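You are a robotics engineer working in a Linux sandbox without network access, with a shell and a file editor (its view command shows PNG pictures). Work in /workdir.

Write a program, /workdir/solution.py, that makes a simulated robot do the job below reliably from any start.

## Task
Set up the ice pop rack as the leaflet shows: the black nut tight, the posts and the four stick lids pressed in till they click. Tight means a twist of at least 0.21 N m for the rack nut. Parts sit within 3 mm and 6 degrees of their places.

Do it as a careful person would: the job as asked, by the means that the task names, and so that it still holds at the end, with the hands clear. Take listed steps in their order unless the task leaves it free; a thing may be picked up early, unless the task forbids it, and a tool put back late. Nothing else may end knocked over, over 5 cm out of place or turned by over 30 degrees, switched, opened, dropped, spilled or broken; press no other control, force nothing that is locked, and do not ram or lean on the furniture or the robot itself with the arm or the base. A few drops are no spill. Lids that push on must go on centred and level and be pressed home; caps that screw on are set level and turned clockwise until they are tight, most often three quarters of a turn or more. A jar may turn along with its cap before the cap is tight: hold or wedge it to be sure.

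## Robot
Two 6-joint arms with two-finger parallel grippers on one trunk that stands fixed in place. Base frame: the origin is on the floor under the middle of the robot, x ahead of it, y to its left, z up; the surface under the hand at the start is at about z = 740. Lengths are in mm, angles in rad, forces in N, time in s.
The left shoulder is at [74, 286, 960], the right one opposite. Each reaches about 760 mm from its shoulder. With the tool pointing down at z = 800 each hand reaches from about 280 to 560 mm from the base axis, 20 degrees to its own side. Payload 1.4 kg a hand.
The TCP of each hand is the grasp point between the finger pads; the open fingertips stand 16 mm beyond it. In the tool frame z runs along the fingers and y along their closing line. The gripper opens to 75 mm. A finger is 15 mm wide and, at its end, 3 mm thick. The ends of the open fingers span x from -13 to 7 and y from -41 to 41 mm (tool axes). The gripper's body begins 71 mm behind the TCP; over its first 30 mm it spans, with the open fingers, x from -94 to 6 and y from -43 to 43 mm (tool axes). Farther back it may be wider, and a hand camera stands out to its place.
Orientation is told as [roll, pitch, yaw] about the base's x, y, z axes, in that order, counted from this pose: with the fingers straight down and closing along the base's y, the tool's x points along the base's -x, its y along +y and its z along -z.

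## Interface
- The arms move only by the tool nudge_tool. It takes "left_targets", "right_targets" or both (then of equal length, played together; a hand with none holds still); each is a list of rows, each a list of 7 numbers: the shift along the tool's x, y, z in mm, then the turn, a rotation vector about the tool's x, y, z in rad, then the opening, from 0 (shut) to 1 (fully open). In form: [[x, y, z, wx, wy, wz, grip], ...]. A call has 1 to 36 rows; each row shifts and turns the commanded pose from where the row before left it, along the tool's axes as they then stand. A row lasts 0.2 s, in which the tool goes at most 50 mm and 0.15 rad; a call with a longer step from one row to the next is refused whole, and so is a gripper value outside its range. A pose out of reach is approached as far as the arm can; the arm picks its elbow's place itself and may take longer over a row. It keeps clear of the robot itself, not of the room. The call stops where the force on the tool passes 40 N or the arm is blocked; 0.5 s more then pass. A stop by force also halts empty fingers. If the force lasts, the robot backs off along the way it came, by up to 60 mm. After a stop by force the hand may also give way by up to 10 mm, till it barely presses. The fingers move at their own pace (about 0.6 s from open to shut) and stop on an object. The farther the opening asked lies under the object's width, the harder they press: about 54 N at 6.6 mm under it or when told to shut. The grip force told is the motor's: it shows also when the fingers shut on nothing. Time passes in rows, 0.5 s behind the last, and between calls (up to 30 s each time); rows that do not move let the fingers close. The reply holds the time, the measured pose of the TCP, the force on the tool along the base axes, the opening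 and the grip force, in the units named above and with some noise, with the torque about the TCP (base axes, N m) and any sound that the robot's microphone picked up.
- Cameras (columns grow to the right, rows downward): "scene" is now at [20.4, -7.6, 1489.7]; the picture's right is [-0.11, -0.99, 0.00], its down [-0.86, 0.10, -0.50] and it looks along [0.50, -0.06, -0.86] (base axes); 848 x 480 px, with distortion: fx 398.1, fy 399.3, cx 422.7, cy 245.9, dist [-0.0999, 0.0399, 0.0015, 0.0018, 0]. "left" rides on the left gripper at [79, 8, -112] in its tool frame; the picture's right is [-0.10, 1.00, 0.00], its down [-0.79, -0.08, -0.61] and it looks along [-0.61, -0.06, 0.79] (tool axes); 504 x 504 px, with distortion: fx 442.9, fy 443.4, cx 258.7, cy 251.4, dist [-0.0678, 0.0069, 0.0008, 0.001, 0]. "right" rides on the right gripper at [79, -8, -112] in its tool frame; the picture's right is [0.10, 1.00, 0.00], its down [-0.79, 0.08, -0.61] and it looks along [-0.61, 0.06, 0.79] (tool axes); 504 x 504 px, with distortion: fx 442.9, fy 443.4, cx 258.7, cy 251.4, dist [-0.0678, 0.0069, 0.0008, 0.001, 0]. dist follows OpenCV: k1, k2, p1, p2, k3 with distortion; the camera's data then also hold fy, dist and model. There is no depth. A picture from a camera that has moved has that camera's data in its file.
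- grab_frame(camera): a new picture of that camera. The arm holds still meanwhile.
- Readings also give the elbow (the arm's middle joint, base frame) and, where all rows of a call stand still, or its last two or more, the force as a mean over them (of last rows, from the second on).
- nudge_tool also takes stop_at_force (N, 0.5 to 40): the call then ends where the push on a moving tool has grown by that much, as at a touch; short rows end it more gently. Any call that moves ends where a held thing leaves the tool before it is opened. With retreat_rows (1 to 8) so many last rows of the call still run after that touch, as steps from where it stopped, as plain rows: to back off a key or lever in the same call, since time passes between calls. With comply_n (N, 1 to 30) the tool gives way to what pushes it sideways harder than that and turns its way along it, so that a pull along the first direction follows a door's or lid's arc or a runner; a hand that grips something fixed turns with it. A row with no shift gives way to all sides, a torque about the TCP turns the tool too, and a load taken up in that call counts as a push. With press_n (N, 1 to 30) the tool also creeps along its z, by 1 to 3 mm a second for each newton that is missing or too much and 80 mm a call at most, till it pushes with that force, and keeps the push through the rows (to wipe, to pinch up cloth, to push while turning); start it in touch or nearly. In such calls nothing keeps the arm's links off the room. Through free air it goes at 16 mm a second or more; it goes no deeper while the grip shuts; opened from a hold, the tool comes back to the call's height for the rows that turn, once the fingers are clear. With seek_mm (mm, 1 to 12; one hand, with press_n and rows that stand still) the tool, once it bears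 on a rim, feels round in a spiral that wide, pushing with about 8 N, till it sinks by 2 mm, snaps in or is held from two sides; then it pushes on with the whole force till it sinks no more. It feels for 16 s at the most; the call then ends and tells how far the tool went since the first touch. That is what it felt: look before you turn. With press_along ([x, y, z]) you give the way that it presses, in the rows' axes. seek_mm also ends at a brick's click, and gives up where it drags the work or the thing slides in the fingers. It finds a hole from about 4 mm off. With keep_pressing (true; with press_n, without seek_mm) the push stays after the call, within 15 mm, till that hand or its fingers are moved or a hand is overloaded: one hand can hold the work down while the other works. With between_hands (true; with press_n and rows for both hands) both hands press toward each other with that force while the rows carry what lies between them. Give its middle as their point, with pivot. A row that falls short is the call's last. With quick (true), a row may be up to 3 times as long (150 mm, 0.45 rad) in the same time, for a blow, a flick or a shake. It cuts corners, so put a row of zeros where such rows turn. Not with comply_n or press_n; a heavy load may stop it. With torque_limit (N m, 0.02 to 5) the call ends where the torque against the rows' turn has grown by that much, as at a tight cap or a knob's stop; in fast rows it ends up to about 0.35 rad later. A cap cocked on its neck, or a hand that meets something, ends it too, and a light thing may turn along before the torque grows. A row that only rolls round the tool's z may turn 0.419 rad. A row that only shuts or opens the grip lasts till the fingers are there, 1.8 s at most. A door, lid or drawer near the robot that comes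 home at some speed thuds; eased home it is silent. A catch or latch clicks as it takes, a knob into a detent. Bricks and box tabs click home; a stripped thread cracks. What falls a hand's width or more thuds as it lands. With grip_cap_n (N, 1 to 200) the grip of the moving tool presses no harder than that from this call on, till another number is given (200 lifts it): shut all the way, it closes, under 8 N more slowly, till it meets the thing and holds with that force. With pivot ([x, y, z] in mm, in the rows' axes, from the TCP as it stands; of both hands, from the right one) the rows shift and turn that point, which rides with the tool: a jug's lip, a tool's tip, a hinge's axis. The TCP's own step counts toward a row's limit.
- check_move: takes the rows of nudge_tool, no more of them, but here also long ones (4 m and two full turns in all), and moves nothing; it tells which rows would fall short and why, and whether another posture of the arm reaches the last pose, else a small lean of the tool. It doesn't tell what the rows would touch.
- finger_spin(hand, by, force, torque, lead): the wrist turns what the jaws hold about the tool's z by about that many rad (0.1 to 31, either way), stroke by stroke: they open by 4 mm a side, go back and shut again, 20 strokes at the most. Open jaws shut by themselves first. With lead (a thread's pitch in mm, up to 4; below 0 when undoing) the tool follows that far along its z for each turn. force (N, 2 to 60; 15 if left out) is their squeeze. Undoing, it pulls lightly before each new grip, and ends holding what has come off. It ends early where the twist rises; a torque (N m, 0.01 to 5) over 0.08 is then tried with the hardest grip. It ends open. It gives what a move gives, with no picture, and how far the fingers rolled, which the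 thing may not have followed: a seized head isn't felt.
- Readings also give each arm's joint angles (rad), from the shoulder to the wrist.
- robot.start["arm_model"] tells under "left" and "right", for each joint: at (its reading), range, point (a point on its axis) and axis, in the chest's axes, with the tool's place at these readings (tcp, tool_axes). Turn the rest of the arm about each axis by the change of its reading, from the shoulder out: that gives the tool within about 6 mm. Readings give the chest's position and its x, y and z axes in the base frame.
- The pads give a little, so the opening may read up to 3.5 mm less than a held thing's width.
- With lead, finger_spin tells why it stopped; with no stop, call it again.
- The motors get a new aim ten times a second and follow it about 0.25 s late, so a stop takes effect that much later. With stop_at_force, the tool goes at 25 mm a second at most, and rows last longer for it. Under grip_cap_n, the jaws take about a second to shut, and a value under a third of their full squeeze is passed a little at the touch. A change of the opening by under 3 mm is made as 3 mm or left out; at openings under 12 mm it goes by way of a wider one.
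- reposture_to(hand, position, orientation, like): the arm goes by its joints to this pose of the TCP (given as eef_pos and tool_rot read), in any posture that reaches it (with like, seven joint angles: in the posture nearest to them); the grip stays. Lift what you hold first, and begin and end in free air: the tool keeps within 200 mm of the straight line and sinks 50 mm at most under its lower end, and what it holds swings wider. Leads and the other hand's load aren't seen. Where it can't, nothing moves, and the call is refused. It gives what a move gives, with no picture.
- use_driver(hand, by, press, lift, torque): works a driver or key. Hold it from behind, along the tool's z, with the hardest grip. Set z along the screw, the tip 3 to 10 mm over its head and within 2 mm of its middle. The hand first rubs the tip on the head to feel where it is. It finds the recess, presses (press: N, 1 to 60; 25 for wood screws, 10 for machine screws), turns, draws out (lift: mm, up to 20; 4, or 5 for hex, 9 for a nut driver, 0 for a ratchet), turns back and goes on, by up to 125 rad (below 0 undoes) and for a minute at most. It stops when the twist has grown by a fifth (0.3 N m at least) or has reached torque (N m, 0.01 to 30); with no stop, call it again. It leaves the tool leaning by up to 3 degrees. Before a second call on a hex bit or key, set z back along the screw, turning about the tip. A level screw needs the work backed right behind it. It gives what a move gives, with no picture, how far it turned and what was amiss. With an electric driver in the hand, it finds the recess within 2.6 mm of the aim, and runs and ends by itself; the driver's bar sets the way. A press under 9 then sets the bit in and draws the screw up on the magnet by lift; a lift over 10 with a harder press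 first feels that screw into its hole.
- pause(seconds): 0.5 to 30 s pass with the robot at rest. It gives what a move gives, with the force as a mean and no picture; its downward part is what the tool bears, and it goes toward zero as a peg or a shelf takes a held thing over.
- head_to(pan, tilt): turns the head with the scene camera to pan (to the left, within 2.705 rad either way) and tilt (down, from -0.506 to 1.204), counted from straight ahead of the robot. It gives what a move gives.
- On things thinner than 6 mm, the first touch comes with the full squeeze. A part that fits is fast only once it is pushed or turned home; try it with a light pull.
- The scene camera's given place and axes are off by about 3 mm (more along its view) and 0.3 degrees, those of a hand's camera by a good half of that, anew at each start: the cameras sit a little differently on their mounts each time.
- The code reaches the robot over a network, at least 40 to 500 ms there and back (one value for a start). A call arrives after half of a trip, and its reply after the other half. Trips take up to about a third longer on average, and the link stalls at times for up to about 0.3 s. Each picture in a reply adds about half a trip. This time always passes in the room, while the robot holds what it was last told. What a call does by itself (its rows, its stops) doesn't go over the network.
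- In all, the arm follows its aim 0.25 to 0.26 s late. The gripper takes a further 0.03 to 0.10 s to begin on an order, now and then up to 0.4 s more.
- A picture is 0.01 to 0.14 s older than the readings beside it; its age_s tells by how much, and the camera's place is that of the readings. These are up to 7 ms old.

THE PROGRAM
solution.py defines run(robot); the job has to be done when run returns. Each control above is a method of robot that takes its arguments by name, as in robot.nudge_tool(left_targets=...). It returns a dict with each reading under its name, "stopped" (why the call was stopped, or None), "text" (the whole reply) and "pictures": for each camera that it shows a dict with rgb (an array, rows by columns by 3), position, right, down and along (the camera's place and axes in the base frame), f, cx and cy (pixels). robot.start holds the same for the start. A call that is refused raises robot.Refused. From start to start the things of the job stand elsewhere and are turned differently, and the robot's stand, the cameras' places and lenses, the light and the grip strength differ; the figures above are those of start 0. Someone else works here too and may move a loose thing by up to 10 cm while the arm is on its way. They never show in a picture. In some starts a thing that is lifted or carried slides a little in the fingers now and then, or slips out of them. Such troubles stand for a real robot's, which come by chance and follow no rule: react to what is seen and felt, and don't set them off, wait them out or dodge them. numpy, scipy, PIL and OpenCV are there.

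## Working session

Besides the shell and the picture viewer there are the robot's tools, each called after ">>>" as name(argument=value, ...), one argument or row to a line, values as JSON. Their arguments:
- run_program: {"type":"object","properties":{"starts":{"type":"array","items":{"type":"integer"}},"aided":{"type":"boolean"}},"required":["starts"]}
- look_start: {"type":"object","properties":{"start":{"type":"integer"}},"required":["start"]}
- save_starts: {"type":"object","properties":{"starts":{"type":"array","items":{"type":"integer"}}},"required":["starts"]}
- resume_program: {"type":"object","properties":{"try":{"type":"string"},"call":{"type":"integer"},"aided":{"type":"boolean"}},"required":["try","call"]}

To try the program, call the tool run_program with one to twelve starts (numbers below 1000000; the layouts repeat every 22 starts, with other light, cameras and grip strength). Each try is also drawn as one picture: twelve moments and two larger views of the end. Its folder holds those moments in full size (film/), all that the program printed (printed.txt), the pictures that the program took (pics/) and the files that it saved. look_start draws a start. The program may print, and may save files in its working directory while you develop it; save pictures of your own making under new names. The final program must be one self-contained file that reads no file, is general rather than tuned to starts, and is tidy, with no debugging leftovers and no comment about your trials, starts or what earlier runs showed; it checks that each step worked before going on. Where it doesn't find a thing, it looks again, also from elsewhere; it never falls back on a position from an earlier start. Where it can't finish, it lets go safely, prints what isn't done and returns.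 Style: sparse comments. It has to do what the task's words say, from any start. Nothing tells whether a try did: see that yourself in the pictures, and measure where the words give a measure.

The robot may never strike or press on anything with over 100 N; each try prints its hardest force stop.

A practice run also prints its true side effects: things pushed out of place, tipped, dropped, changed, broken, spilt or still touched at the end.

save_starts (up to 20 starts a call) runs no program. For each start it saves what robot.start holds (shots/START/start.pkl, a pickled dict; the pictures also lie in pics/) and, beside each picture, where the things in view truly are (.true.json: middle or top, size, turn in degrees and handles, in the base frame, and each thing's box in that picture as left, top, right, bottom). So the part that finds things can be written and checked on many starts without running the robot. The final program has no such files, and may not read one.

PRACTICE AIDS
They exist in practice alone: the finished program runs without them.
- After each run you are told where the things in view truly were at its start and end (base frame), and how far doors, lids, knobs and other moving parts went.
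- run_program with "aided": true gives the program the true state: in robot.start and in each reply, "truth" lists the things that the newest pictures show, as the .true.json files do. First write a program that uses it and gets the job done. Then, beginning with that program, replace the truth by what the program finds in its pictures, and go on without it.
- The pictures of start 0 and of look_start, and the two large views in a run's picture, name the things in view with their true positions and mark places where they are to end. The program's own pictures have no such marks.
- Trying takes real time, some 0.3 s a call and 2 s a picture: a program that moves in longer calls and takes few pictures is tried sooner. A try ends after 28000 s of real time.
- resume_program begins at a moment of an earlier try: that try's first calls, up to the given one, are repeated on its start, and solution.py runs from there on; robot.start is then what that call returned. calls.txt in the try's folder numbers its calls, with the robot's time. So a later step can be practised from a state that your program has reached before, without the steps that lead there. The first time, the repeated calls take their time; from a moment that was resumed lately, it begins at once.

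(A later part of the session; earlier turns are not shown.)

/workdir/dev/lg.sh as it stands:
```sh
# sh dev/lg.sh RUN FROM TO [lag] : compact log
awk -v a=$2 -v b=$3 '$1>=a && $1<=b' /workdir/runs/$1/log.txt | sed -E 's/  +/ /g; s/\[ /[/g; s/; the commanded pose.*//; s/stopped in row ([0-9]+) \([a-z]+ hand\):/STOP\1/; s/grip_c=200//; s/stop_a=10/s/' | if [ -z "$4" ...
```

View /tmp/m.png

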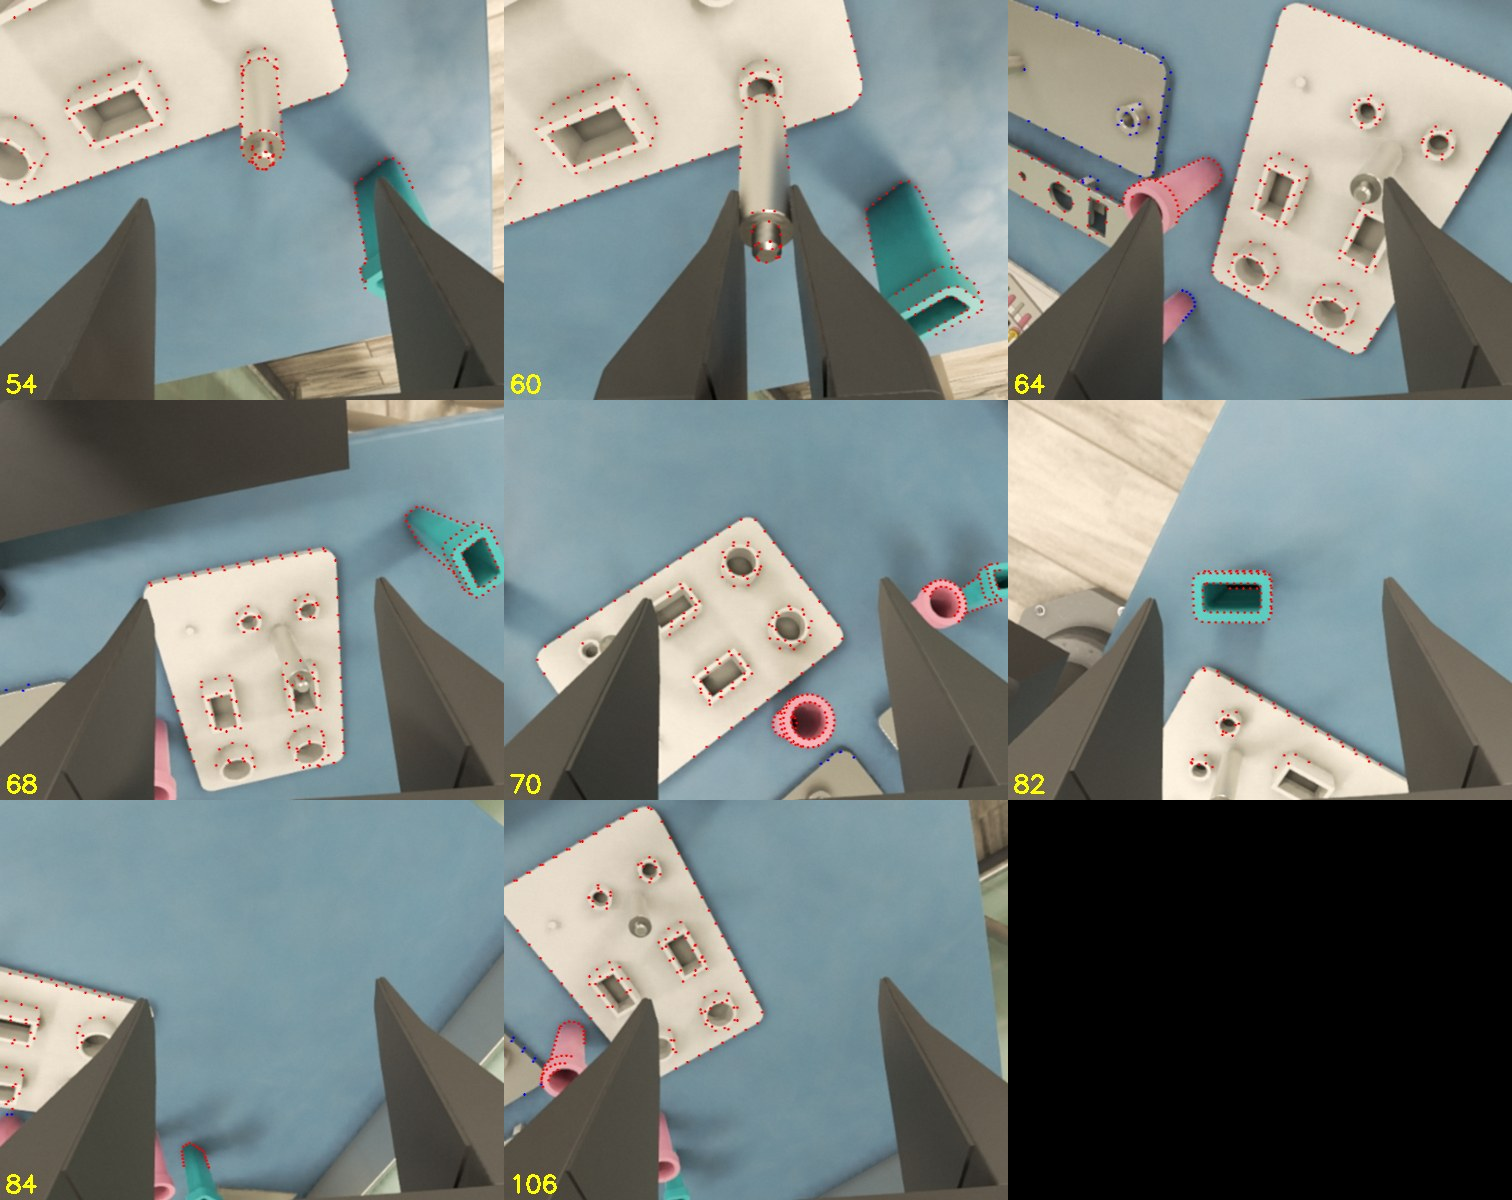

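```bash
cd /workdir; cat src/e_view.py
```

```text
# ---------------------------------------------------------------- pictures

RAIL_TINT = np.array([1.0, 1.012, 0.988], np.float32)
RAIL_ROW = 374
# Range of hue, and least saturation in shade and in glare.
HUES = {"table": (196, 230, 0.14, 0.08), "teal": (160, 196, 0.33, 0.12), "pink": (305, 360, 0.15, 0.1),
        "orange": (8, 42, 0.35, 0.15), "yellow": (42, 72, 0.35, 0.15)}

# score judges a fit mostly by the contour; rank counts all edges alike and tells fits of one thing apart.
Fit = namedtuple("Fit", "pose information score rank share", defaults=(np.zeros((6, 6)), 0.0, 0.0, 0.0))
Blob = namedtuple("Blob", "view centre point merit")


def project(lens, points):
    k1, k2, p1, p2 = lens["dist"][:4]
    depth = np.maximum(points[..., Z], 1)
    x, y = np.clip(points[..., X] / depth, -1.5, 1.5), np.clip(points[..., Y] / depth, -1.5, 1.5)
    r = x * x + y * y
    gain = 1 + r * (k1 + k2 * r)
    return np.stack([lens["f"] * (x * gain + 2 * p1 * x * y + p2 * (r + 2 * x * x)) + lens["cx"],
                     lens["fy"] * (y * gain + p1 * (r + 2 * y * y) + 2 * p2 * x * y) + lens["cy"]], -1)


def lookup(image, uv):
    h, w = image.shape[:2]
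    return image[np.clip(uv[..., 1] + 0.5, 0, h - 1).astype(int), np.clip(uv[..., 0] + 0.5, 0, w - 1).astype(int)]


def resample(image, uv):
    return cv2.remap(image, np.float32(uv), None, cv2.INTER_LINEAR)


def blur(image, sigma):
    return cv2.GaussianBlur(np.float32(image), (0, 0), sigma)


def grow(mask, pixels):
    kernel = cv2.getStructuringElement(cv2.MORPH_ELLIPSE, (2 * abs(pixels) + 1,) * 2)
    return (cv2.dilate if pixels > 0 else cv2.erode)(np.uint8(mask), kernel, borderValue=0) > 0


def fill(size, hulls):
    mask = np.zeros(size, np.uint8)
    for hull in np.int32(hulls * 8):
        cv2.fillConvexPoly(mask, cv2.convexHull(hull), 1, shift=3)
    return mask > 0


def clear_pixels(arm, width, border):
    """Where the gripper does not block its own camera."""
    fingers = np.array([[(x, s * (width / 2 + y), z) for z, back, t in FINGER for x in (8, back) for y in (0, t)]
                        for s in BOTH])
    clear = ~fill(arm.lens["rgb"].shape[:2], project(arm.lens, apply(inv(arm.eye()), fingers)))
    clear[RAIL_ROW:] = False
    return grow(clear, -border)


def nudged(shape, pose, v):
    """The pose shifted and turned by v about the shape's middle, along the axes that it is given in."""
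    return about(apply(pose, shape.middle), twist(v)) @ pose


def offset(shape, a, b):
    """The nudge that leads from a to b."""
    return np.r_[apply(b, shape.middle) - apply(a, shape.middle), untwist(b @ inv(a))[3:]]


class View:
    """A picture of a hand camera: its colours, its edges, and the fitting of shapes to them."""

    def __init__(self, arm, picture):
        self.arm, self.q = arm, arm.q
        self.used = {}
        self.clear = clear_pixels(arm, arm.width, 6)
        rgb = np.float32(picture["rgb"]) / 255
        rail = rgb[RAIL_ROW + 66:, 150:400].mean((0, 1))
        rgb = blur(np.minimum(rgb * RAIL_TINT * rail.mean() / rail, 1), 0.7)
        hue, saturation, value = cv2.split(cv2.cvtColor(rgb, cv2.COLOR_RGB2HSV))
        hue += (hue < 90) * np.interp(value, (0.55, 0.75), (11, 0))  # shade makes yellow look orange
        self.tints = {name: (hue > low) & (hue <= high) & (saturation > np.interp(value, (0.6, 0.9), least))
                      for name, (low, high, *least) in HUES.items()}
        self.tints["grey"] = ~np.any(list(self.tints.values()), 0)
        self.tints["solid"] = ~self.tints["table"]
        self.tints["teal"] &= value > 0.15  # the floor of a mold is nearly black
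        lit = self.tints["table"] & self.clear
        sums = [cv2.blur(np.float32(lit * a), (81, 81)) for a in (value, 1)]
        shade = value * (sums[1] + 0.03) / (sums[0] + 0.03 * np.median(value[self.clear]))
        self.tints["black"] = saturation < np.interp(shade, (0.45, 0.6, 0.85, 0.87), (0.45, 0.25, 0.15, 0))
        lab = cv2.cvtColor(rgb, cv2.COLOR_RGB2Lab)
        self.lightness = blur(lab[..., 0], 0.7)
        gx, gy = (cv2.Scharr(lab, -1, dx, 1 - dx, scale=1 / 32) for dx in (1, 0))
        doubled = np.dstack([(gx * gx - gy * gy).sum(-1), 2 * (gx * gy).sum(-1)])
        self.edges = doubled / np.sqrt(norm(doubled, axis=-1, keepdims=True) + 1e-6)
        self.refresh()

    def refresh(self):
        self.camera = self.arm.tool(self.q) @ self.arm.eye()
        self.eye, self.into = self.camera[:3, 3], inv(self.camera)

    def pixels(self, points):
        return project(self.arm.lens, apply(self.into, points))

    def ray(self, uv):
        lens = self.arm.lens
        matrix = np.array([[lens["f"], 0, lens["cx"]], [0, lens["fy"], lens["cy"]], [0, 0, 1]])
        flat = cv2.undistortPoints(np.float64([[uv]]), matrix, np.float64(lens["dist"]))
        return self.camera[:3, :3] @ np.r_[flat.ravel(), 1]

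    def silhouette(self, shape, pose):
        return fill(self.clear.shape, self.pixels(apply(pose, shape.hulls)))

    def outline(self, shape, pose, others, count):
        """The visible part of the outline in the shape's frame, and its share of the whole."""
        eye = apply(inv(pose), self.eye)
        step = 14 * min(shape.radius / norm(eye - shape.middle), 0.35) / count
        outline = shape.outline(eye, max(2.5 / self.arm.lens["f"], step))
        own = ~shape.hides(outline.points, eye)
        points = apply(pose, outline.points)
        seen = own & lookup(self.clear, self.pixels(points))
        for other, at in others:
            seen[seen] = ~other.hides(apply(inv(at), points[seen]), apply(inv(at), self.eye))
        return Outline(*[a[seen] for a in outline]), outline.weights[seen].sum() / (outline.weights[own].sum() + 1e-6)

    def trace(self, shape, pose, outline):
        """Pixels of the outline, its outward normals, and how a nudge moves it along them."""
        points = apply(pose, outline.points)
        uv = self.pixels(points)
        slopes = (self.pixels(points[:, None] + 0.01 * np.eye(3)) - uv[:, None]) / 0.01
        normals = unit(np.einsum("nk,nkj->nj", outline.tangents @ pose[:3, :3].T, slopes))[:, ::-1] * [1, -1]
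        normals *= np.sign(((uv - self.pixels(apply(pose, outline.middles))) * normals).sum(-1, keepdims=True))
        rates = np.einsum("nkj,nj->nk", slopes, normals)
        return uv, normals, np.c_[rates, np.cross(points - apply(pose, shape.middle), rates)]

    def nearest_edges(self, uv, normals, tint, reach):
        """How far along each normal the likeliest edge lies, and how good it is."""
        steps = np.arange(-int(reach) - 2, int(reach) + 3, 0.7)
        lines = uv[:, None] + steps[:, None] * normals[:, None]
        doubled = np.c_[normals[:, 0] ** 2 - normals[:, 1] ** 2, 2 * normals.prod(1)]
        strength = np.maximum(np.einsum("nsk,nk->ns", resample(self.edges, lines), doubled), 0)
        before, peak, after = strength[:, :-2], strength[:, 1:-1], strength[:, 2:]
        quality = (peak >= before) * (peak > after) * peak**2 / (peak**2 + 2) * lookup(self.clear, lines[:, 1:-1])
        inside = lines[:, 1:-1] - 1.7 * normals[:, None]
        sheen = np.interp(self.camera[Z, Z], (-0.8, -0.55), (0, 0.8))  # seen at a slant, any top may glare grey
        quality *= np.clip(lookup(self.tints[tint], inside) + sheen * lookup(self.tints["grey"], inside), 0.3, 1)
        best = np.arange(len(uv)), (quality * peak**0.3 * np.exp(-(steps[1:-1] / reach) ** 2)).argmax(1)
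        fine = 0.35 * (after - before)[best] / np.maximum((2 * peak - before - after)[best], 1e-6)
        return steps[1:-1][best[1]] + np.clip(fine, -0.4, 0.4), quality[best]

    def refine(self, shape, tint, pose, expected, covariance, others, reach):
        """Fits the shape's outline to the edges, starting at pose. A seventh unknown swells the outline."""
        roughness = shape.roughness * self.arm.lens["f"] / norm(apply(pose, shape.middle) - self.eye)
        prior = np.linalg.inv(block_diag(covariance, 0.1 + 0.15 * roughness**2))
        reaches = np.r_[np.geomspace(max(reach, 2.5), 2.5, 2 + int(reach**0.7)), 2]
        for k, reach in enumerate(reaches):
            if k % 3 == 0 or k == len(reaches) - 1:
                outline, share = self.outline(shape, pose, others, 260)
            if len(outline.points) < 12:
                return Fit(pose)
            uv, normals, rates = self.trace(shape, pose, outline)
            errors, quality = self.nearest_edges(uv, normals, tint, reach)
            rates, lag = np.c_[rates, np.ones(len(uv))], np.r_[offset(shape, expected, pose), 0]
            scale, step = np.hypot(0.25 * reach, roughness), np.zeros(7)
            for _ in range(4):
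                weights = outline.weights * quality / (1 + ((errors - rates @ step) / scale) ** 2)
                weights *= min(1, 60 / len(weights)) / scale**2
                information = rates.T @ (weights[:, None] * rates)
                step = np.linalg.solve(information + prior, rates.T @ (weights * errors) - prior @ lag)
            pose = nudged(shape, pose, step[:6])
        information = (information - np.outer(information[6], information[6]) / (information + prior)[6, 6])[:6, :6]
        hits = quality * np.exp(-((errors - rates @ step) / (2.2 * scale)) ** 2)
        inner = lookup(self.silhouette(shape, pose), uv + 2.5 * normals) & ~outline.holes
        score = np.average(hits, weights=np.where(inner, 0.3 * outline.weights, 1))
        if shape is SHAPES["post"]:
            score = max(score, (score + self.grain(pose)) / 2)
        spilt = lookup(self.tints[tint], uv + 3.5 * normals) & ~inner & ~outline.holes & (tint in HUES)
        return Fit(pose, information, score, np.average(hits * (1 - spilt), weights=np.maximum(outline.weights, 1)), share)

    def grain(self, pose):
        """How strongly the picture is streaked along a post, as bare steel is."""
        across = unit(np.cross(pose[:3, Z], pose[:3, 3] - self.eye))
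        uv = self.pixels(apply(pose, np.outer(np.linspace(14, 75, 16), [0, 0, 1]))[:, None]
                         + np.outer(np.linspace(-8, 8, 12), across))
        du, dv = unit(uv[-1, 6] - uv[0, 6])
        edges = resample(self.edges, uv)[lookup(self.clear, uv)]
        strength = norm(edges, axis=1)
        return (edges @ [dv * dv - du * du, -2 * du * dv] * strength / (strength**2 + 0.5)).sum() / (len(edges) + 10)

    def candidates(self, shape, tint, expected, covariance, outline, spread, rng):
        """A few poses, drawn from a wide prior and bred over ever sharper edges, that suit the picture."""
        uv, normals, rates = self.trace(shape, expected, outline)
        doubled = np.c_[normals[:, 0] ** 2 - normals[:, 1] ** 2, 2 * normals.prod(1)] * outline.weights[:, None]
        field = self.edges / (norm(self.edges, axis=-1, keepdims=True) + 3) * self.clear[..., None]
        root, inside = np.linalg.cholesky(covariance), self.tints[tint] & self.clear
        draws, width = np.zeros((1, 6)), 1.2
        for sigma in np.geomspace(max(spread / 5, 2), 1.5, 3):
            draws = np.vstack([draws, draws[rng.integers(len(draws), size=700)] + width * rng.normal(size=(700, 6))])
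            at = self.pixels(apply(nudged(shape, expected, draws @ root.T), outline.points))
            match = (lookup(blur(field, sigma) * (1 + sigma), at) * doubled).sum(-1)
            match = np.minimum(match, 1) * (0.4 + lookup(blur(inside, sigma), at - 1.5 * sigma * normals))
            draws = draws[np.argsort(0.002 * (draws**2).sum(1) - match.mean(1))[:24]]
            width = min(1.3 * sigma / spread, 0.5)
        picks = []
        for v in draws @ root.T:
            if all(np.abs(rates @ (v - other)).mean() > 2.5 for other in picks):
                picks.append(v)
        return nudged(shape, expected, np.array(picks[:3]))

    def locate(self, shape, tint, expected, covariance, others, rng):
        """The best fit near the expected pose."""
        outline, share = self.outline(shape, expected, others, 110)
        if len(outline.points) < 8:
            return Fit(expected)
        rates = self.trace(shape, expected, outline)[2]
        spread = np.sqrt(np.einsum("ni,ij,nj->n", rates, covariance, rates).mean())
        fits = [self.refine(shape, tint, expected, expected, covariance, others, min(2 + 2 * spread, 12))]
        if spread > 2 and fits[0].score < 0.8:
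            fits += [self.refine(shape, tint, pose, expected, covariance, others, 4)
                     for pose in self.candidates(shape, tint, expected, covariance, outline, spread, rng)]
        return max(fits, key=lambda fit: fit.rank * min(1, fit.share / share + 0.2))

    def from_above(self, cells, height):
        """The pixels that show cells at a height, and which of them are seen well."""
        points = np.dstack([cells, np.full(cells.shape[:2], height)])
        uv, rays = self.pixels(points), points - self.eye
        return uv, lookup(self.clear, uv) & (rays[..., Z] < -0.45 * norm(rays, axis=-1))

    def ground(self):
        """The table seen from above: 1 where something covers it, -1 where it is bare, else 0."""
        uv, seen = self.from_above(CELLS[::2, ::2], TABLE + BOARD)
        return np.float32((1.0 * lookup(self.tints["grey"], uv) - lookup(self.tints["table"], uv)) * seen)

    def grain_map(self, mask, height):
        """The directions of the edges as seen from above, with their angles doubled."""
        uv, seen = self.from_above(CELLS, height)
        gx, gy = np.gradient(resample(self.lightness, uv))
        grain = np.dstack([gy * gy - gx * gx, -2 * gx * gy])
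        return grain * (seen & lookup(mask, uv))[..., None] / (norm(grain, axis=-1, keepdims=True) + 5), seen

    def lying(self, streak):
        """Poses of a post that would show as a streak along x: low or high, and either way round."""
        heights, ends = lattice([9, 13, 17, 28], BOTH)
        ray = streak[:3, 3] - self.eye
        raised = shift(*np.outer(ray / ray[Z], TABLE + heights - streak[Z, 3]))
        return raised @ streak @ spin(Y, ends * np.pi / 2) @ shift(*-SHAPES["post"].middle)

    def blobs(self, kind, mask):
        """Patches of mask of about the size of a part."""
        mask = np.uint8(grow(grow(mask & self.clear, -1), 1))
        _, labels, stats, centres = cv2.connectedComponentsWithStats(mask)
        girth, blocked = np.ptp(SHAPES[kind].corners, axis=0), ~grow(self.clear, -3)
        for k in np.nonzero(stats[1:, cv2.CC_STAT_AREA] > 70)[0] + 1:
            ray = self.ray(centres[k])
            depth = (TABLE + 25 - self.eye[Z]) / min(ray[Z], -1e-3)
            area = stats[k, cv2.CC_STAT_AREA] * (depth / self.arm.lens["f"]) ** 2
            if ray[Z] < -0.5 * norm(ray) and 0.35 * girth[X] * girth[Y] < area < 2.8 * girth[Y] * girth[Z]:
                cut = (blocked & (labels == k)).sum() / np.sqrt(stats[k, cv2.CC_STAT_AREA])
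                yield Blob(self, centres[k], self.eye + ray * depth, 200 / depth - cut)

    def guesses(self, kind, centre, mask, seen, tumbled, floor):
        """The poses of a part on a floor whose silhouettes cover the mask best, near a pixel."""
        shape, ray, poses = SHAPES[kind], self.ray(centre), attitudes(kind, tumbled).copy()
        middles = apply(poses, shape.middle)
        depths = np.maximum((floor + middles[:, Z:] - self.eye[Z]) / ray[Z], 80)
        poses[:, :3, 3] += self.eye + depths * ray - middles
        hulls = self.pixels(apply(poses, shape.corners)).reshape(len(poses), -1, 2 * RING, 2) - centre
        zoom = 40 / np.abs(hulls).max()
        warp = np.c_[zoom * np.eye(2), 76 - zoom * centre]
        evidence = cv2.warpAffine(np.float32((2.0 * grow(mask, 1) - 1) * seen), warp, (153, 153))
        matches = []
        for pose, hull, depth in zip(poses, hulls, depths):
            inside = fill((89, 89), zoom * hull + 44)
            template = np.float32(1.4 * inside - 0.4 * grow(inside, 4))
            _, match, _, at = cv2.minMaxLoc(cv2.matchTemplate(evidence, template, cv2.TM_CCORR))
            matches.append(match / np.abs(template).sum())
            pose[:3, 3] += depth * (self.ray(centre + (np.array(at) - 32) / zoom) - ray)
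        order = np.argsort(matches)[::-1]
        by_rest = order[np.unique(poses[order, Z, :3].round(2), axis=0, return_index=True)[1]]
        return [poses[k] for k in order if matches[k] > max(0.35, 0.72 * max(matches)) and k in (*order[:3], *by_rest)]


def peaks(matches, turns, cells):
    """The best places in maps of a match, one map for each turn: (match, pose), best first."""
    best, which = np.max(matches, 0), np.argmax(matches, 0)
    tops = np.argwhere((best == cv2.dilate(best, np.ones((15, 15)))) & (best > 0.15))
    found = [(best[i, j], shift(*cells[i, j]) @ spin(Z, turns[which[i, j]])) for i, j in tops]
    return sorted(found, key=lambda item: -item[0])


def traces(grain, points, tangents, every):
    """Where a pattern of edges matches a grain map best, on a grid of every so many cells: (match, pose)."""
    grain, turns, matches = blur(grain, 0.5 * every)[::every, ::every], np.arange(45) * np.pi / 45, []
    half = int(norm(points, axis=1).max() / (every * CELL)) + 1
    for turn in turns:
        template, angles = np.zeros((2, 2 * half + 1, 2 * half + 1)), 2 * (np.arctan2(tangents[:, Y], tangents[:, X]) + turn)
        i, j = np.int32(apply(spin(Z, turn), points)[:, :2].T / (every * CELL) + half + 0.5)
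        np.add.at(template, (slice(None), i, j), np.array([np.cos(angles), np.sin(angles)]) / len(points))
        matches.append(sum(cv2.filter2D(grain[..., k], -1, template[k]) for k in (0, 1)))
    return peaks(matches, turns, CELLS[::every, ::every])


def footprints(kind, ground):
    """Where the outline of a flat thing matches the ground map best: (match, pose)."""
    a, b = SHAPES[kind].blocks[0].section[:2]
    cells = np.mgrid[-44:45, -44:45].transpose(1, 2, 0) * 2 * CELL
    turns = np.arange(0, np.pi, rad(4)) - np.pi
    matches = []
    for turn in turns:
        beyond = (np.abs(cells @ spin(Z, turn)[:2, :2]) - (a, b)).max(-1)
        inside, around = beyond < 0, (beyond > 0) & (beyond < 22)
        matches.append(cv2.filter2D(ground, -1, np.float32(inside / inside.sum() - around / around.sum()) / 2,
                                    borderType=cv2.BORDER_CONSTANT))
    height = TABLE + (REST if kind == "plate" else 0)
    return [(match, shift(z=height) @ pose) for match, pose in peaks(matches, turns, CELLS[::2, ::2])[:3] if match > 0.3]
```

```bash
cd /workdir; for n in 22 23 24 25 26 27 34; do echo "== $n snaps: $(grep -c snap runs/019_start$n/log.txt)"; grep -E "SETBACK|END" runs/019_start$n/log.txt | cut -c1-150; done; grep -E "snap|J.press" runs/019_start26/log.txt | cut -c1-160
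```

```text
== 22 snaps: 6
615 1276.8  END cpu 111 looks 101 rss 243
== 23 snaps: 6
425 808.6      !! SETBACK the right arm was stopped: stopped in row 9 (right hand): the held thing left the tool; the commanded pose is now the measur
502 952.0      !! SETBACK the right arm was stopped: stopped in row 24 (right hand): the held thing left the tool; the commanded pose is now the measu
581 1108.3      !! SETBACK the right arm was stopped: stopped in row 36 (right hand): the held thing left the tool; the commanded pose is now the meas
634 1204.0  END cpu 117 looks 96 rss 243
== 24 snaps: 6
522 1146.0  END cpu 95 looks 78 rss 245
== 25 snaps: 6
544 1099.0  END cpu 106 looks 84 rss 240
== 26 snaps: 6
118 236.4      !! SETBACK the post has slipped
120 240.2    !! SETBACK the left arm was stopped: stopped in row 3 (left hand): the held thing left the tool; the commanded pose is now the measured o
134 270.8    !! SETBACK the post cannot be brought to its place
160 341.9    !! SETBACK the post cannot be brought to its place
160 341.9    !! SETBACK the post cannot be brought to its place
160 341.9    !! SETBACK the post cannot be brought to its place
160 341.9    !! SETBACK the post cannot be brought to its place
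191 477.8    !! SETBACK the post cannot be brought to its place
191 477.8    !! SETBACK the post cannot be brought to its place
191 477.8    !! SETBACK the post cannot be brought to its place
191 477.8    !! SETBACK the post cannot be brought to its place
741 1491.5  END cpu 242 looks 136 rss 374
== 27 snaps: 6
104 205.8        !! SETBACK the left arm is held back
426 859.7      !! SETBACK the right arm finds no free way
598 1176.1  END cpu 118 looks 92 rss 244
== 34 snaps: 6
460 859.2      !! SETBACK the right arm is held back
599 1085.9  END cpu 119 looks 90 rss 243
101 208.8      J.press right
105 214.0        - r 3 at [465.4 -90.3 822.9] lag [ -7.6  -0.5 -10.2] [-0.   1.9  0.1] F [ 0.7  1.5 14.8] Tz 0.04 w 16.7 held [464.6 -90.9 745.8] heard: snap 
292 696.7      J.press left
296 701.9        - l 3 at [466.9 196.  825.1] lag [-5.  -1.9 -8.6] [-0.4  1.6 -0.1] F [-0.5  1.3 15.7] Tz -0.06 w 16.4 held [466.9 193.8 746.9] heard: snap 
585 1233.8      J.press right
589 1239.7        - r 4 at [463.5  -5.6 864.8] lag [-17.  -19.6 -21.1] [-4.5  4.8 -0.4] F [-0.1 -0.2 19.8] Tz 0.00 w 12.4 held [464.2  -3.6 833.1] heard: snap 
655 1352.8      J.press left
659 1358.1        - l 3 at [462.3 104.2 867.3] lag [-14.4   5.3 -14.4] [ 0.9  4.6 -0.7] F [ 1.3 -0.8 20.6] Tz 0.00 w 12.4 held [466.2 106.6 833.8] heard: snap 
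687 1402.5      - l 1 at [468.8 160.8 870.9] lag [ 2.4  2.3 -1.2] [ 0.2 -0.1 -0.4] F [0.  0.8 0.4] Tz 0.01 w 26.0 held [468.6 154.8 839.2] grip_c=200 heard: sna
733 1477.1      J.press right
736 1481.4        - r 4 at [463.8 -50.4 868.2] lag [-12.5 -11.3 -15.4] [-2.5  4.1  0.1] F [-0.3 -0.9 14.4] Tz 0.04 w 7.1 held [465.4 -50.6 835.8] heard: snap 
```

```bash
cd /workdir; W=230 sh dev/lg.sh 019_start26 670 692; echo; W=200 sh dev/lg.sh 019_start26 108 135
```

```text
670 1377.2 - l 6 at [419.7 -217.4 837. ] F [-1.1 0.4 0.9] Tz 0.00 w 31.3 s 
671 1378.3 - l 1 at [419.2 -218.5 837. ] F [0.5 -0.2 1.4] Tz 0.02 w 15.8  
672 1380.7 - l 8 at [419.8 -218.6 899.4] F [0.9 -0.1 -1.1] Tz 0.02 w 15.8 held [422.9 -224.5 867.6] 
673 1380.7 look 0.6s lid board 0.83 d0.6; flat lid 0.91 d1.0; flat lid 0.88 d0.8;
673 1380.7 J.put flat lid[423.7 -225.5 867.2] l1 left w18 pitch50 skew0 cost3.6
674 1386.3 - l 20 at [467.3 161.7 943.2] F [-0.4 0.3 -0.7] Tz 0.01 w 15.8 held [467.3 154.8 911.2] 
674 1386.3 J.lower left base[468.9 155.5 839.9] l0
675 1386.3 look 0.6s base 0.68 d0.2; lid board 0.81 d0.7; flat lid 0.86 d0.1;
676 1388.7 - l 4 at [468.4 163.1 929.7] F [0.5 -0.8 0.5] Tz 0.02 w 15.8 held [468.3 155.8 897.7] 
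677 1389.6 - l 1 at [470.1 162.3 930.3] F [-0.7 -0.1 -0.4] Tz 0.01 w 17.1 held [469.9 155. 898.3] 
678 1391.3 - l 5 at [468.7 161.9 919.2] F [1.6 -0.8 0.5] Tz -0.04 w 17.1 held [468.5 154.6 887.2] s 
679 1393.8 - l 9 at [469.9 161.6 887.8] F [1.2 0.3 0.7] Tz 0.00 w 17.1 held [469.8 154.2 855.8] s 
680 1393.8 look 0.7s base 0.72 d0.3; lid board 0.59 d0.5; flat lid 0.85 d1.4;
681 1396.1 - l 3 at [468.7 161.7 877.4] F [0.6 -0.2 0.1] Tz 0.00 w 17.1 held [468.7 155.7 845.7] 
682 1397.0 - l 1 at [470. 161.4 878.1] F [-1.3 0.3 -0.3] Tz 0.02 w 17.1 held [469.9 155.5 846.3] 
683 1397.9 - l 1 at [468.4 162. 877.7] F [2.3 -0.5 -0.6] Tz 0.01 w 17.1 held [468.4 155.8 846. ] 
684 1398.8 - l 1 at [469.5 161.4 879.8] F [-1.8 -0.7 -1.1] Tz 0.01 w 17.1 held [469.4 155.3 848.2] 
685 1400.5 - l 5 at [468.9 160.9 870.8] F [-1.4 -0.6 1.1] Tz -0.02 w 17.1 held [468.7 154.9 839.1] s 
686 1401.4 - l 1 at [468.8 160.8 870.9] F [-0.2 0.4 1.3] Tz 0.00 w 17.1 held [468.6 154.8 839.2] 
687 1402.5 - l 1 at [468.8 160.8 870.9] F [0. 0.8 0.4] Tz 0.01 w 26.0 held [468.6 154.8 839.2]  heard: snap 
688 1404.3 - l 6 at [470.3 207.4 908.8] F [-1. -0.2 -1.2] Tz 0.00 w 26.0 
688 1404.3 STATE [('flat lid', -103.0)] cpu 237
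688 1404.3 J.install flat lid
688 1404.3 J.pick flat lid[381.2 -459.5 758.5] l107 right w18 pitch80 skew0 cost5.0
689 1409.7 - l 22 at [198.6 492. 982. ] F [-0.1 0.2 0. ] Tz -0.02 w 74.7 
690 1412.2 - r 9 at [378.9 -512.2 814.9] F [-0.9 0.8 0.5] Tz 0.01 w 75.0 
691 1412.2 look 0.1s flat lid 0.91 d1.5;
692 1413.9 - r 1 at [378.2 -512.3 814.7] F [-0.6 0.5 0.3] Tz -0.01 w 31.3  

108 217.5 - r 1 at [465.7 -91.3 824. ] F [-2.1 -0.3 -0.2] Tz 0.00 w 25.7 held [464.9 -92. 746.9]  
109 219.4 - r 6 at [466. -102.2 882. ] F [2.6 1.3 0.4] Tz -0.02 w 25.7 
109 219.4 STATE [('post', 142.0)] cpu 42
109 219.4 J.install post
109 219.4 J.pick post[333.2 379. 793.3] l0 left w18 pitch10 skew0 cost0.0
110 225.2 - r 22 at [208.6 -473.6 980.1] F [-0.5 -0.6 0.1] Tz -0.02 w 75.0 
111 227.3 - l 7 at [328.9 366.6 887.3] F [-0.9 -0.1 0.6] Tz 0.00 w 74.7 
112 227.3 look 0.3s mold board 0.79 d0.6; round mold 0.85 d0.3; round mold 0.92 d0.5; post 0.57 d0.5;
113 229.2 - l 1 at [328.9 367. 886. ] F [0.4 0.8 0. ] Tz -0.02 w 31.3  
114 231.1 - l 6 at [332.6 375.7 847.7] F [-1. 0. 0.7] Tz 0.01 w 31.3 
115 231.9 - l 1 at [331.2 373.6 846.3] F [1. 0. -0.4] Tz 0.02 w 31.3 
116 233.8 - l 6 at [333.2 376.8 827.2] F [-0.8 0. 0.6] Tz 0.01 w 31.3 s 
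117 234.9 - l 1 at [333.2 376.4 826.7] F [-0.1 0.4 1.8] Tz -0.02 w 16.4  
118 236.4 - l 4 at [333.9 375.5 850.5] F [-0.1 0.7 -1.9] Tz -0.01 w 7.4 held [334.4 377.9 773. ] 
118 236.4 !! SETBACK the post has slipped
119 238.7 - l 8 at [335.1 374.9 939.2] F [0.1 0. -1.3] Tz 0.02 w 7.4 held [335.5 377.4 861.7] 
119 238.7 J.set_down left
120 240.2 - l 11 at [411.5 385.4 927.4] F [-1.6 0.8 -1. ] Tz 0.04 w 0.0 held [415.6 401.8 851.7] STOP3 the held thing left the tool
120 240.2 !! SETBACK the left arm was stopped: STOP3 the held thing left the tool
120 240.2 J.let_go left
120 240.2 W.lose post[413.7 393.7 894.9] l11
121 241.3 - l 1 at [411.4 385.3 927.5] F [0.5 0.2 1.5] Tz -0.04 w 13.9  
121 241.3 J.install post
121 241.3 J.scan (37, 3) 2
122 243.3 - l 6 at [313. 367. 906.1] F [0.4 -1. 1.1] Tz -0.02 w 75.0 
123 243.3 look 0.2s mold board 0.80 d1.4; round mold 0.90 d1.6;
124 248.0 - l 17 at [337.5 521.8 979.8] F [-1.3 -0.1 -0.6] Tz 0.00 w 75.0 
125 248.0 look 0.3s base 0.59 d2.3; plate 0.70 d2.0; mold board 0.78 d1.5; flat mold 0.71 d2.0; round mold 0.82 d1.6; round mold 0.89 d1.8;
125 248.0 J.scan (144, 3) 4
126 256.0 - l 8 at [265.2 409. 1138.6] F [0.8 0.6 1.3] Tz 0.01 w 75.0 
127 256.0 look 0.3s base 0.54 d1.4; mold board 0.78 d1.2; round mold 0.82 d1.1; round mold 0.87 d1.2; nut 0.87 d1.3; BAD flat mold 0.42/0.34
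128 258.9 - l 8 at [330.9 572. 1008.4] F [1.3 1.2 1. ] Tz 0.01 w 75.0 
129 258.9 look 0.3s base 0.58 d1.2; plate 0.64 d1.5; mold board 0.74 d0.9; flat mold 0.74 d0.9; round mold 0.79 d0.6;
130 263.6 - l 17 at [200.7 492.4 979.9] F [0.5 -0.3 0. ] Tz -0.01 w 75.0 
131 268.5 - r 21 at [288.5 92.7 1254.9] F [-0.7 -1.4 -2.7] Tz 0.03 w 75.0 
132 268.5 look 0.3s base 0.86 d3.9; plate 0.75 d4.4; mold board 0.71 d5.8; flat mold 0.68 d5.7; round mold 0.80 d6.7; round mold 0.81 d6.7;
133 270.8 - r 5 at [184.5 102.4 1170.9] F [-1.2 -2.1 -2.3] Tz -0.06 w 75.0 
134 270.8 look 0.3s base 0.76 d1.5; mold board 0.67 d0.8; flat mold 0.54 d0.9; round mold 0.88 d0.7; nut 0.90 d1.0;
134 270.8 identified post[371.2 342.4 750. ] l91 [-60.7 79.5 -1.4]
134 270.8 !! SETBACK the post cannot be brought to its place
134 270.8 J.survey
134 270.8 J.scan (462, 3) 12
135 285.6 - r 21 at [208.5 -472.1 980. ] F [0.1 0.7 0. ] Tz -0.01 w 75.0 
```

```bash
cd /workdir; W=200 sh dev/lg.sh 019_start26 135 292 | grep -v " - [lr] " | cut -c1-170 | grep -v "look 0" ; cat src/c_arm.py
```

```text
160 341.9 identified nut[347.6 156.3 749.2] l0 [-0. -0. 100.]
160 341.9 identified round mold[420.6 504.4 782.5] l0 [-0.1 -0.3 100. ]
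160 341.9 identified round mold[574.8 468.5 781.1] l0 [-0.1 -0.2 100. ]
160 341.9 identified flat mold[534.9 316. 790.9] l0 [-0.1 -0.1 100. ]
160 341.9 identified flat mold[328.1 -3.5 781.6] l0 [-0.1 0.2 100. ]
160 341.9 identified round lid[317.1 -108.3 759.4] l109 [50.4 79.8 -33.1]
160 341.9 identified round lid[609.6 -259.7 763.6] l112 [-71.8 58.9 -37.1]
160 341.9 identified flat lid[381.3 -458.6 759.6] l107 [0.1 -95.8 -28.7]
160 341.9 identified flat lid[423.7 -224.8 803.8] l0 [-0. 0. 100.]
160 341.9 identified post[370. 343.7 750.3] l89 [-62. 78.5 1.7]
160 341.9 found base[467. 53.5 793.1] l0
160 341.9 found mold board[414.5 333.6 754.9] l0
160 341.9 found lid board[470.4 -262.2 773.2] l0
160 341.9 found plate[602.5 52.6 756.1] l0
160 341.9 found plate rest[602.5 52.6 746.6] l0
160 341.9 found nut[347.5 156.4 749.3] l0
160 341.9 found round mold[420.8 504.5 782.5] l0
160 341.9 found round mold[574.9 468.6 781.1] l0
160 341.9 found flat mold[534.9 316.2 791. ] l0
160 341.9 found flat mold[327.9 -3.2 781.8] l0
160 341.9 found round lid[317. -107.8 759.6] l109
160 341.9 found round lid[609.7 -259.6 763.6] l112
160 341.9 found flat lid[381.4 -458.6 759.5] l107
160 341.9 found flat lid[423.7 -224.7 803.7] l0
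160 341.9 found post[370. 343.7 750.3] l89
160 341.9 STATE [('post', 142.0)] cpu 95
160 341.9 J.install post
160 341.9 !! SETBACK the post cannot be brought to its place
160 341.9 J.install post
160 341.9 !! SETBACK the post cannot be brought to its place
160 341.9 J.install post
160 341.9 !! SETBACK the post cannot be brought to its place
160 341.9 J.install post
160 341.9 !! SETBACK the post cannot be brought to its place
160 341.9 J.survey
160 341.9 J.scan (462, 3) 12
186 431.6 identified nut[347.4 156.7 750.8] l0 [0. 0. 100.]
186 431.6 identified round mold[421. 503.7 784.3] l0 [-0. -0.3 100. ]
186 431.6 identified round mold[574.4 467.4 782.9] l0 [-0.2 -0.3 100. ]
186 431.6 identified flat mold[535.3 315.6 791. ] l0 [-0.1 0.1 100. ]
186 431.6 identified flat mold[327.3 -2.2 784. ] l0 [-0.1 0.1 100. ]
186 431.6 identified round lid[608.1 -257.1 767.2] l111 [-72.2 58.8 -36.5]
186 431.6 identified round lid[316.3 -106.1 761.7] l110 [50. 79.2 -35. ]
186 431.6 identified flat lid[382.3 -459.3 757.1] l107 [-0.2 -95.8 -28.6]
186 431.6 identified flat lid[423.4 -223. 804.9] l0 [-0. 0. 100.]
186 431.6 found base[467.2 53.7 793.1] l0
186 431.6 found mold board[414.9 334. 754.9] l0
186 431.6 found lid board[470.3 -261.9 773.2] l0
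186 431.6 found plate[602.7 52.7 756.1] l0
186 431.6 found plate rest[602.7 52.7 746.6] l0
186 431.6 found nut[347.4 156.8 750.8] l0
186 431.6 found round mold[421. 503.8 784.3] l0
186 431.6 found round mold[574.4 467.4 782.9] l0
186 431.6 found flat mold[535.2 315.6 791. ] l0
186 431.6 found flat mold[327.2 -2.2 784. ] l0
186 431.6 found round lid[608.1 -257.1 767.2] l111
186 431.6 found round lid[316.2 -106.1 761.7] l110
186 431.6 found flat lid[382.3 -459.3 757.1] l107
186 431.6 found flat lid[423.4 -223. 804.9] l0
186 431.6 STATE [('post', 142.0)] cpu 131
186 431.6 J.install post
186 431.6 J.scan (37, 3) 2
191 477.8 identified post[372.8 345.8 749.7] l90 [61.4 -79. -0.1]
191 477.8 !! SETBACK the post cannot be brought to its place
191 477.8 J.install post
191 477.8 !! SETBACK the post cannot be brought to its place
191 477.8 J.install post
191 477.8 !! SETBACK the post cannot be brought to its place
191 477.8 J.install post
191 477.8 !! SETBACK the post cannot be brought to its place
191 477.8 J.survey
191 477.8 J.scan (462, 3) 12
216 533.6 identified nut[347.7 156.7 750.7] l0 [0. 0. 100.]
216 533.6 identified round mold[573.4 468. 782.2] l0 [-0. -0.2 100. ]
216 533.6 identified round mold[420.2 504.5 782.7] l0 [0.1 -0. 100. ]
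216 533.6 identified flat mold[534.3 315.2 792.1] l0 [-0.1 -0.1 100. ]
216 533.6 identified flat mold[328.3 -2.4 783.2] l0 [-0.1 -0.1 100. ]
216 533.6 identified round lid[609.8 -259.1 762.5] l109 [-73.6 59. -33.3]
216 533.6 identified round lid[316.1 -106.5 763.5] l111 [50.7 78. -36.6]
216 533.6 identified flat lid[380.9 -459.2 758.6] l107 [-0.1 -95.9 -28.5]
216 533.6 identified flat lid[423.5 -224.6 803.5] l0 [0. -0. 100.]
216 533.6 found base[467.2 53.8 793.1] l0
216 533.6 found mold board[415. 334.1 754.9] l0
216 533.6 found lid board[470.4 -262. 773.2] l0
216 533.6 found plate[602.8 52.9 756.1] l0
216 533.6 found plate rest[602.8 52.9 746.6] l0
216 533.6 found nut[347.7 156.7 750.7] l0
216 533.6 found round mold[573.5 467.9 782.2] l0
216 533.6 found round mold[420.3 504.5 782.7] l0
216 533.6 found flat mold[534.4 315.2 792.1] l0
216 533.6 found flat mold[328.2 -2.4 783.2] l0
216 533.6 found round lid[609.8 -259. 762.5] l109
216 533.6 found round lid[316.1 -106.5 763.5] l111
216 533.6 found flat lid[381. -459.3 758.6] l107
216 533.6 found flat lid[423.5 -224.6 803.5] l0
216 533.6 STATE [('post', 142.0)] cpu 172
216 533.6 J.install post
216 533.6 J.scan (37, 3) 2
221 577.3 identified post[375.7 346.7 755.9] l90 [61.4 -78.9 -0. ]
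221 577.3 J.pick post[375.7 346.7 755.9] l90 left w18 pitch90 skew0 cost16.6
229 598.4 J.put post[375. 347.7 778.9] l90 left w18 pitch90 skew0 cost16.6
230 603.7 J.lower left table[382.2 667.9 748.8] l90
231 603.7 look 1.0s
238 614.1 J.pick post[382.2 623.9 748.8] l90 left w18 pitch50 skew0 cost5.9
240 616.7 W.lose post[379.9 625.1 748.6] l90
247 628.2 J.put post[380.4 625.1 772.6] l90 left w18 pitch50 skew0 cost5.9
248 634.2 J.lower left base[468.6 195.5 752.4] l0
249 634.2 look 1.0s base 0.91 d1.5; plate 0.75 d1.9; nut 0.67 d1.2;
272 664.7 J.pick post[468.6 195.6 793.9] l0 left w18 pitch10 skew0 cost0.0
282 682.1 look 1.1s base 0.61 d1.3; plate 0.67 d1.5; flat mold 0.58 d1.1; round lid 0.75 d2.6; post 0.66 d0.9; nut 0.58 d1.0;
282 682.1 J.put post[468.8 196.6 802.2] l3 left w18 pitch10 skew0 cost0.0
282 682.1 J.lower left base[469. 195.6 752.4] l0
287 688.9 look 1.2s base 0.65 d1.0; plate 0.67 d1.2; flat mold 0.59 d1.0; round lid 0.76 d1.1; post 0.71 d2.1; nut 0.62 d0.8;
292 696.7 J.press left
# ---------------------------------------------------------------- arms

OPEN = 75.0
PARKED = np.array([-0.9, -0.1, 1.9, 1.2, np.pi / 2, 0.0])

# How an arm truly differs from its readings: its mount, joint zeros, sag under weight, the camera's
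# mount, and a remainder that holds only near the posture of the last picture.
MOUNT, ZEROS, SAG, LENS, LOCAL = slice(0, 6), slice(6, 12), slice(12, 16), slice(16, 22), slice(22, 28)
ERROR_MEAN = np.r_[0, 0, 0, 0, -0.012, 0, np.zeros(6), 0.0007, 0.002, 0.009, 0.016, 0, 0, -1, np.zeros(9)]
ERROR_SPREAD = np.r_[11, 8, 8, rad([0.4, 0.5, 0.4]), rad([0.7, 0.7, 0.7, 3.2, 3.2, 3.2]), 0.0005, 0.002, 0.005, 0.008,
                     1.2, 1.2, 1.2, rad([0.2] * 3), 0.7, 0.7, 0.7, rad([0.16] * 3)]
JOINT_GIVE = rad([0.13, 0.13, 0.13, 3.5, 3.5, 3.5])  # per N m


def camera_pose(picture):
    u, _, v = np.linalg.svd(np.c_[picture["right"], picture["down"], picture["along"]])
    pose = shift(*picture["position"])
    pose[:3, :3] = u @ v
    return pose


def straight(a, b):
    """Closely spaced poses from a to b."""
    v = untwist(inv(a) @ b)
    return a @ twist(np.linspace(0, 1, int(max(norm(v[:3]) / 2, norm(v[3:]) / 0.006)) + 25)[:, None] * v)


def paced(poses, step):
    """Picks rows from closely spaced poses: at most step mm apart, easing in and out."""
    distance, angle = apart(poses[:-1], poses[1:])
    effort = np.r_[0, np.cumsum(np.maximum(distance, angle * 330))] / step
    if effort[-1] < 0.5:
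        return poses[-1:]
    shares = np.cumsum([0.5] + [1] * int(np.ceil(max(effort[-1] - 1.4, 0))) + [0.6, 0.3])
    return poses[np.minimum(np.searchsorted(effort, effort[-1] * shares / shares[-1] - 1e-9), len(poses) - 1)]


def between(a, b, step):
    return np.linspace(a, b, int(np.abs(b - a).max() / step) + 2)


class Arm:
    def __init__(self, robot, name):
        self.robot, self.name, self.side = robot, name, 1 if name == "left" else -1
        self.slot = np.arange(len(ERROR_MEAN)) + (name == "right") * len(ERROR_MEAN)
        self.heard, self.held_width = "", 0.0
        self.held = self.grasp = self.taken = None
        self.read(robot.start)
        self.command, self.opening = self.pose, OPEN
        self.lead = self.free_lead = np.zeros(6)
        self.lens = robot.start["pictures"][name]
        self.lens_mount, self.lens_offsets = inv(self.pose) @ camera_pose(self.lens), [np.zeros(6)]
        self.error, self.anchor = ERROR_MEAN.copy(), self.q

    def read(self, reply):
        self.pose = shift(*reply[self.name + "_eef_pos"])
        self.pose[:3, :3] = Rotation.from_euler("xyz", reply[self.name + "_tool_rot"]).as_matrix() @ DOWN[:3, :3]
        self.q = solve(self.side, self.pose)
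        self.force = np.array(reply[self.name + "_ft_force"], float)
        self.torque = np.array(reply[self.name + "_torque"], float)
        self.width = reply[self.name + "_grip_width"]
        self.stopped = reply.get("stopped") or ""
        self.heard += " ".join(line for line in reply.get("text", "").split("\n") if line.startswith("heard"))

    def picture(self):
        """Takes a picture; its camera's place also tells where the arm has come to rest."""
        picture = self.robot.grab_frame(camera=self.name)["pictures"][self.name]
        camera = camera_pose(picture)
        self.lens_offsets.append(untwist(inv(self.pose @ self.lens_mount) @ camera))
        self.pose = camera @ inv(self.lens_mount @ twist(np.mean(self.lens_offsets, 0)))
        self.q = solve(self.side, self.pose)
        return picture

    def mount(self):
        return about(shoulder(self.side), twist(self.error[MOUNT]))

    def sag(self, q):
        return np.r_[0, self.error[SAG], 0] * gravity_torques(self.side, q)

    def frames(self, q):
        return self.mount() @ chain(self.side, q + self.error[ZEROS])

    def nearness(self, q):
        return np.exp(-norm(q - self.anchor) / 0.8)

    def local(self, q):
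        return self.lens_mount @ twist(self.nearness(q) * self.error[LOCAL]) @ inv(self.lens_mount)

    def tool(self, q=None):
        """The true pose of the tool at the joint readings q."""
        q = self.q if q is None else q
        return self.frames(q + self.sag(q))[6] @ self.local(q)

    def eye(self):
        """The camera's pose in the tool's frame."""
        return self.lens_mount @ twist(self.error[LENS])

    def sensitivity(self, q, point):
        """How each of the errors shifts and turns a point that rides with the camera."""
        def turning(centres, axes):
            return np.c_[np.cross(axes, point - centres), axes].T

        def floating(pose):
            return np.c_[np.r_[pose[:3, :3], np.zeros((3, 3))], turning(pose[:3, 3], pose[:3, :3].T)]

        joints, camera = turning(*joint_lines(self.side, self.frames(q))), floating(self.tool(q) @ self.eye())
        sagging = (joints * gravity_torques(self.side, q))[:, 1:5]
        return np.c_[floating(shift(*shoulder(self.side))), joints, sagging, camera, camera]

    def rough_joints(self, tools):
        return solve(self.side, inv(self.mount()) @ tools) - self.error[ZEROS]

    def joints(self, tool):
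        """The joint readings at which the tool truly has this pose."""
        q = self.rough_joints(tool)
        for _ in range(2):
            q = self.rough_joints(tool @ inv(self.local(q))) - self.sag(q)
        return q

    def balls(self, q, hand):
        """Balls round the forearm and wrist, and those of hand (given in the tool's frame)."""
        frames = self.frames(q)
        parts = [carry(frames[..., k, :, :], np.array([[*at, r]])) for k, at, r in ARM_BALLS]
        camera = (88, 8 * self.side, -122, 17)
        return np.concatenate(parts + [carry(frames[..., 6, :, :], np.vstack([camera, hand]))], -2)

    def hand(self):
        """Balls round the hand and what it holds."""
        balls = hand_balls(max(self.width, self.opening))
        return np.vstack([balls, carry(self.held.pose, self.held.shape.balls)]) if self.held else balls

    def shut(self):
        return self.width < 0.8

    def holding(self):
        """Whether the jaws still stand as they did on taking the part."""
        return self.held and not self.shut() and abs(self.width - self.held_width) < 5

    def squared(self, pose):
        """A held part's pose, keeping only the slide and the turn that the shut jaws allow."""
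        off = untwist(shift(*-PAD) @ pose @ self.grasp @ shift(*PAD))
        return about(PAD, twist(off * [1, 0, 1, 0, 1, 0])) @ inv(self.grasp)

    def clicked(self):
        return "snap" in self.heard

    def play(self, poses, **options):
        """Commands these poses, one to a row. False if the move was stopped."""
        for first in range(0, len(poses), 36):
            goals = np.array(poses[first:first + 36])
            steps = untwist(inv(np.array([self.command, *goals[:-1]])) @ goals)
            rows = [[*step, self.opening / OPEN] for step in steps.tolist()]
            try:
                self.read(self.robot.nudge_tool(**{self.name + "_targets": rows}, **options))
            except self.robot.Refused as refusal:
                raise Setback(f"a move was refused: {refusal}") from None
            self.command = self.pose if self.stopped else goals[-1]
            if self.stopped:
                return False
        return True

    def travel(self, route):
        legs = [chain(self.side, between(a, b, 0.004))[:, 6] for a, b in zip([self.q, *route], route)]
        fading = np.linspace(1, 0, len(legs[0]))[:, None] * untwist(inv(legs[0][0]) @ self.command)
        legs[0] = legs[0] @ twist(fading)
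        arrived = self.play([pose for leg in legs for pose in paced(leg, 42)])
        self.settle()
        self.free_lead = self.lead
        return arrived

    def settle(self):
        """Notes how far the command has to lead the tool in free air."""
        self.lead = solve(self.side, self.command) - self.q

    def command_for(self, tool):
        return chain(self.side, self.joints(tool) + self.lead)[6]

    def follow(self, tools, **options):
        return self.play([self.command_for(tool) for tool in tools], **options)

    def slide(self, tool, step=20, **options):
        """Leads the command straight to a true pose, whatever holds the tool back."""
        return self.play(paced(straight(self.command, self.command_for(tool)), step), **options)

    def near(self, tool, step, within):
        """Goes straight to a true pose and corrects until it is about that close; False if something is in the way."""
        for _ in range(4):
            distance, angle = apart(self.tool(), tool)
            if distance + 90 * angle < within:
                break
            self.settle()
            if not self.slide(tool, step) or apart(self.command, chain(self.side, self.q + self.free_lead)[6])[0] > 7:
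                self.lead = self.free_lead
                self.relax()
                return False
        self.settle()
        return True

    def reach(self, tool, step, within):
        if not self.near(tool, step, within):
            raise Setback(f"the {self.name} arm is held back")

    def relax(self):
        """Takes back the push of a tool that is in touch."""
        self.play(paced(straight(self.command, chain(self.side, self.q + self.lead)[6]), 8))

    def wiggle(self):
        """How far the tool follows a gentle wiggle of 12 mm."""
        middle, ends = shift(z=1) @ self.command, []
        for side in (6, -6, 0):
            self.play(paced(straight(self.command, middle @ shift(y=side)), 4))
            ends.append(self.tool())
        return apart(*ends[:2])[0]

    def grip(self, opening, force=200):
        self.opening = float(np.clip(opening, 0, OPEN))
        self.play([self.command], grip_cap_n=force)

    def yielding(self, q, force):
        """How far the joints give when the tool pushes with this force."""
        frames = chain(self.side, q)
        points, axes = joint_lines(self.side, frames)
        return JOINT_GIVE * (np.cross(frames[..., 6:, :3, 3] - points, force) * axes).sum(-1) / 1000
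```

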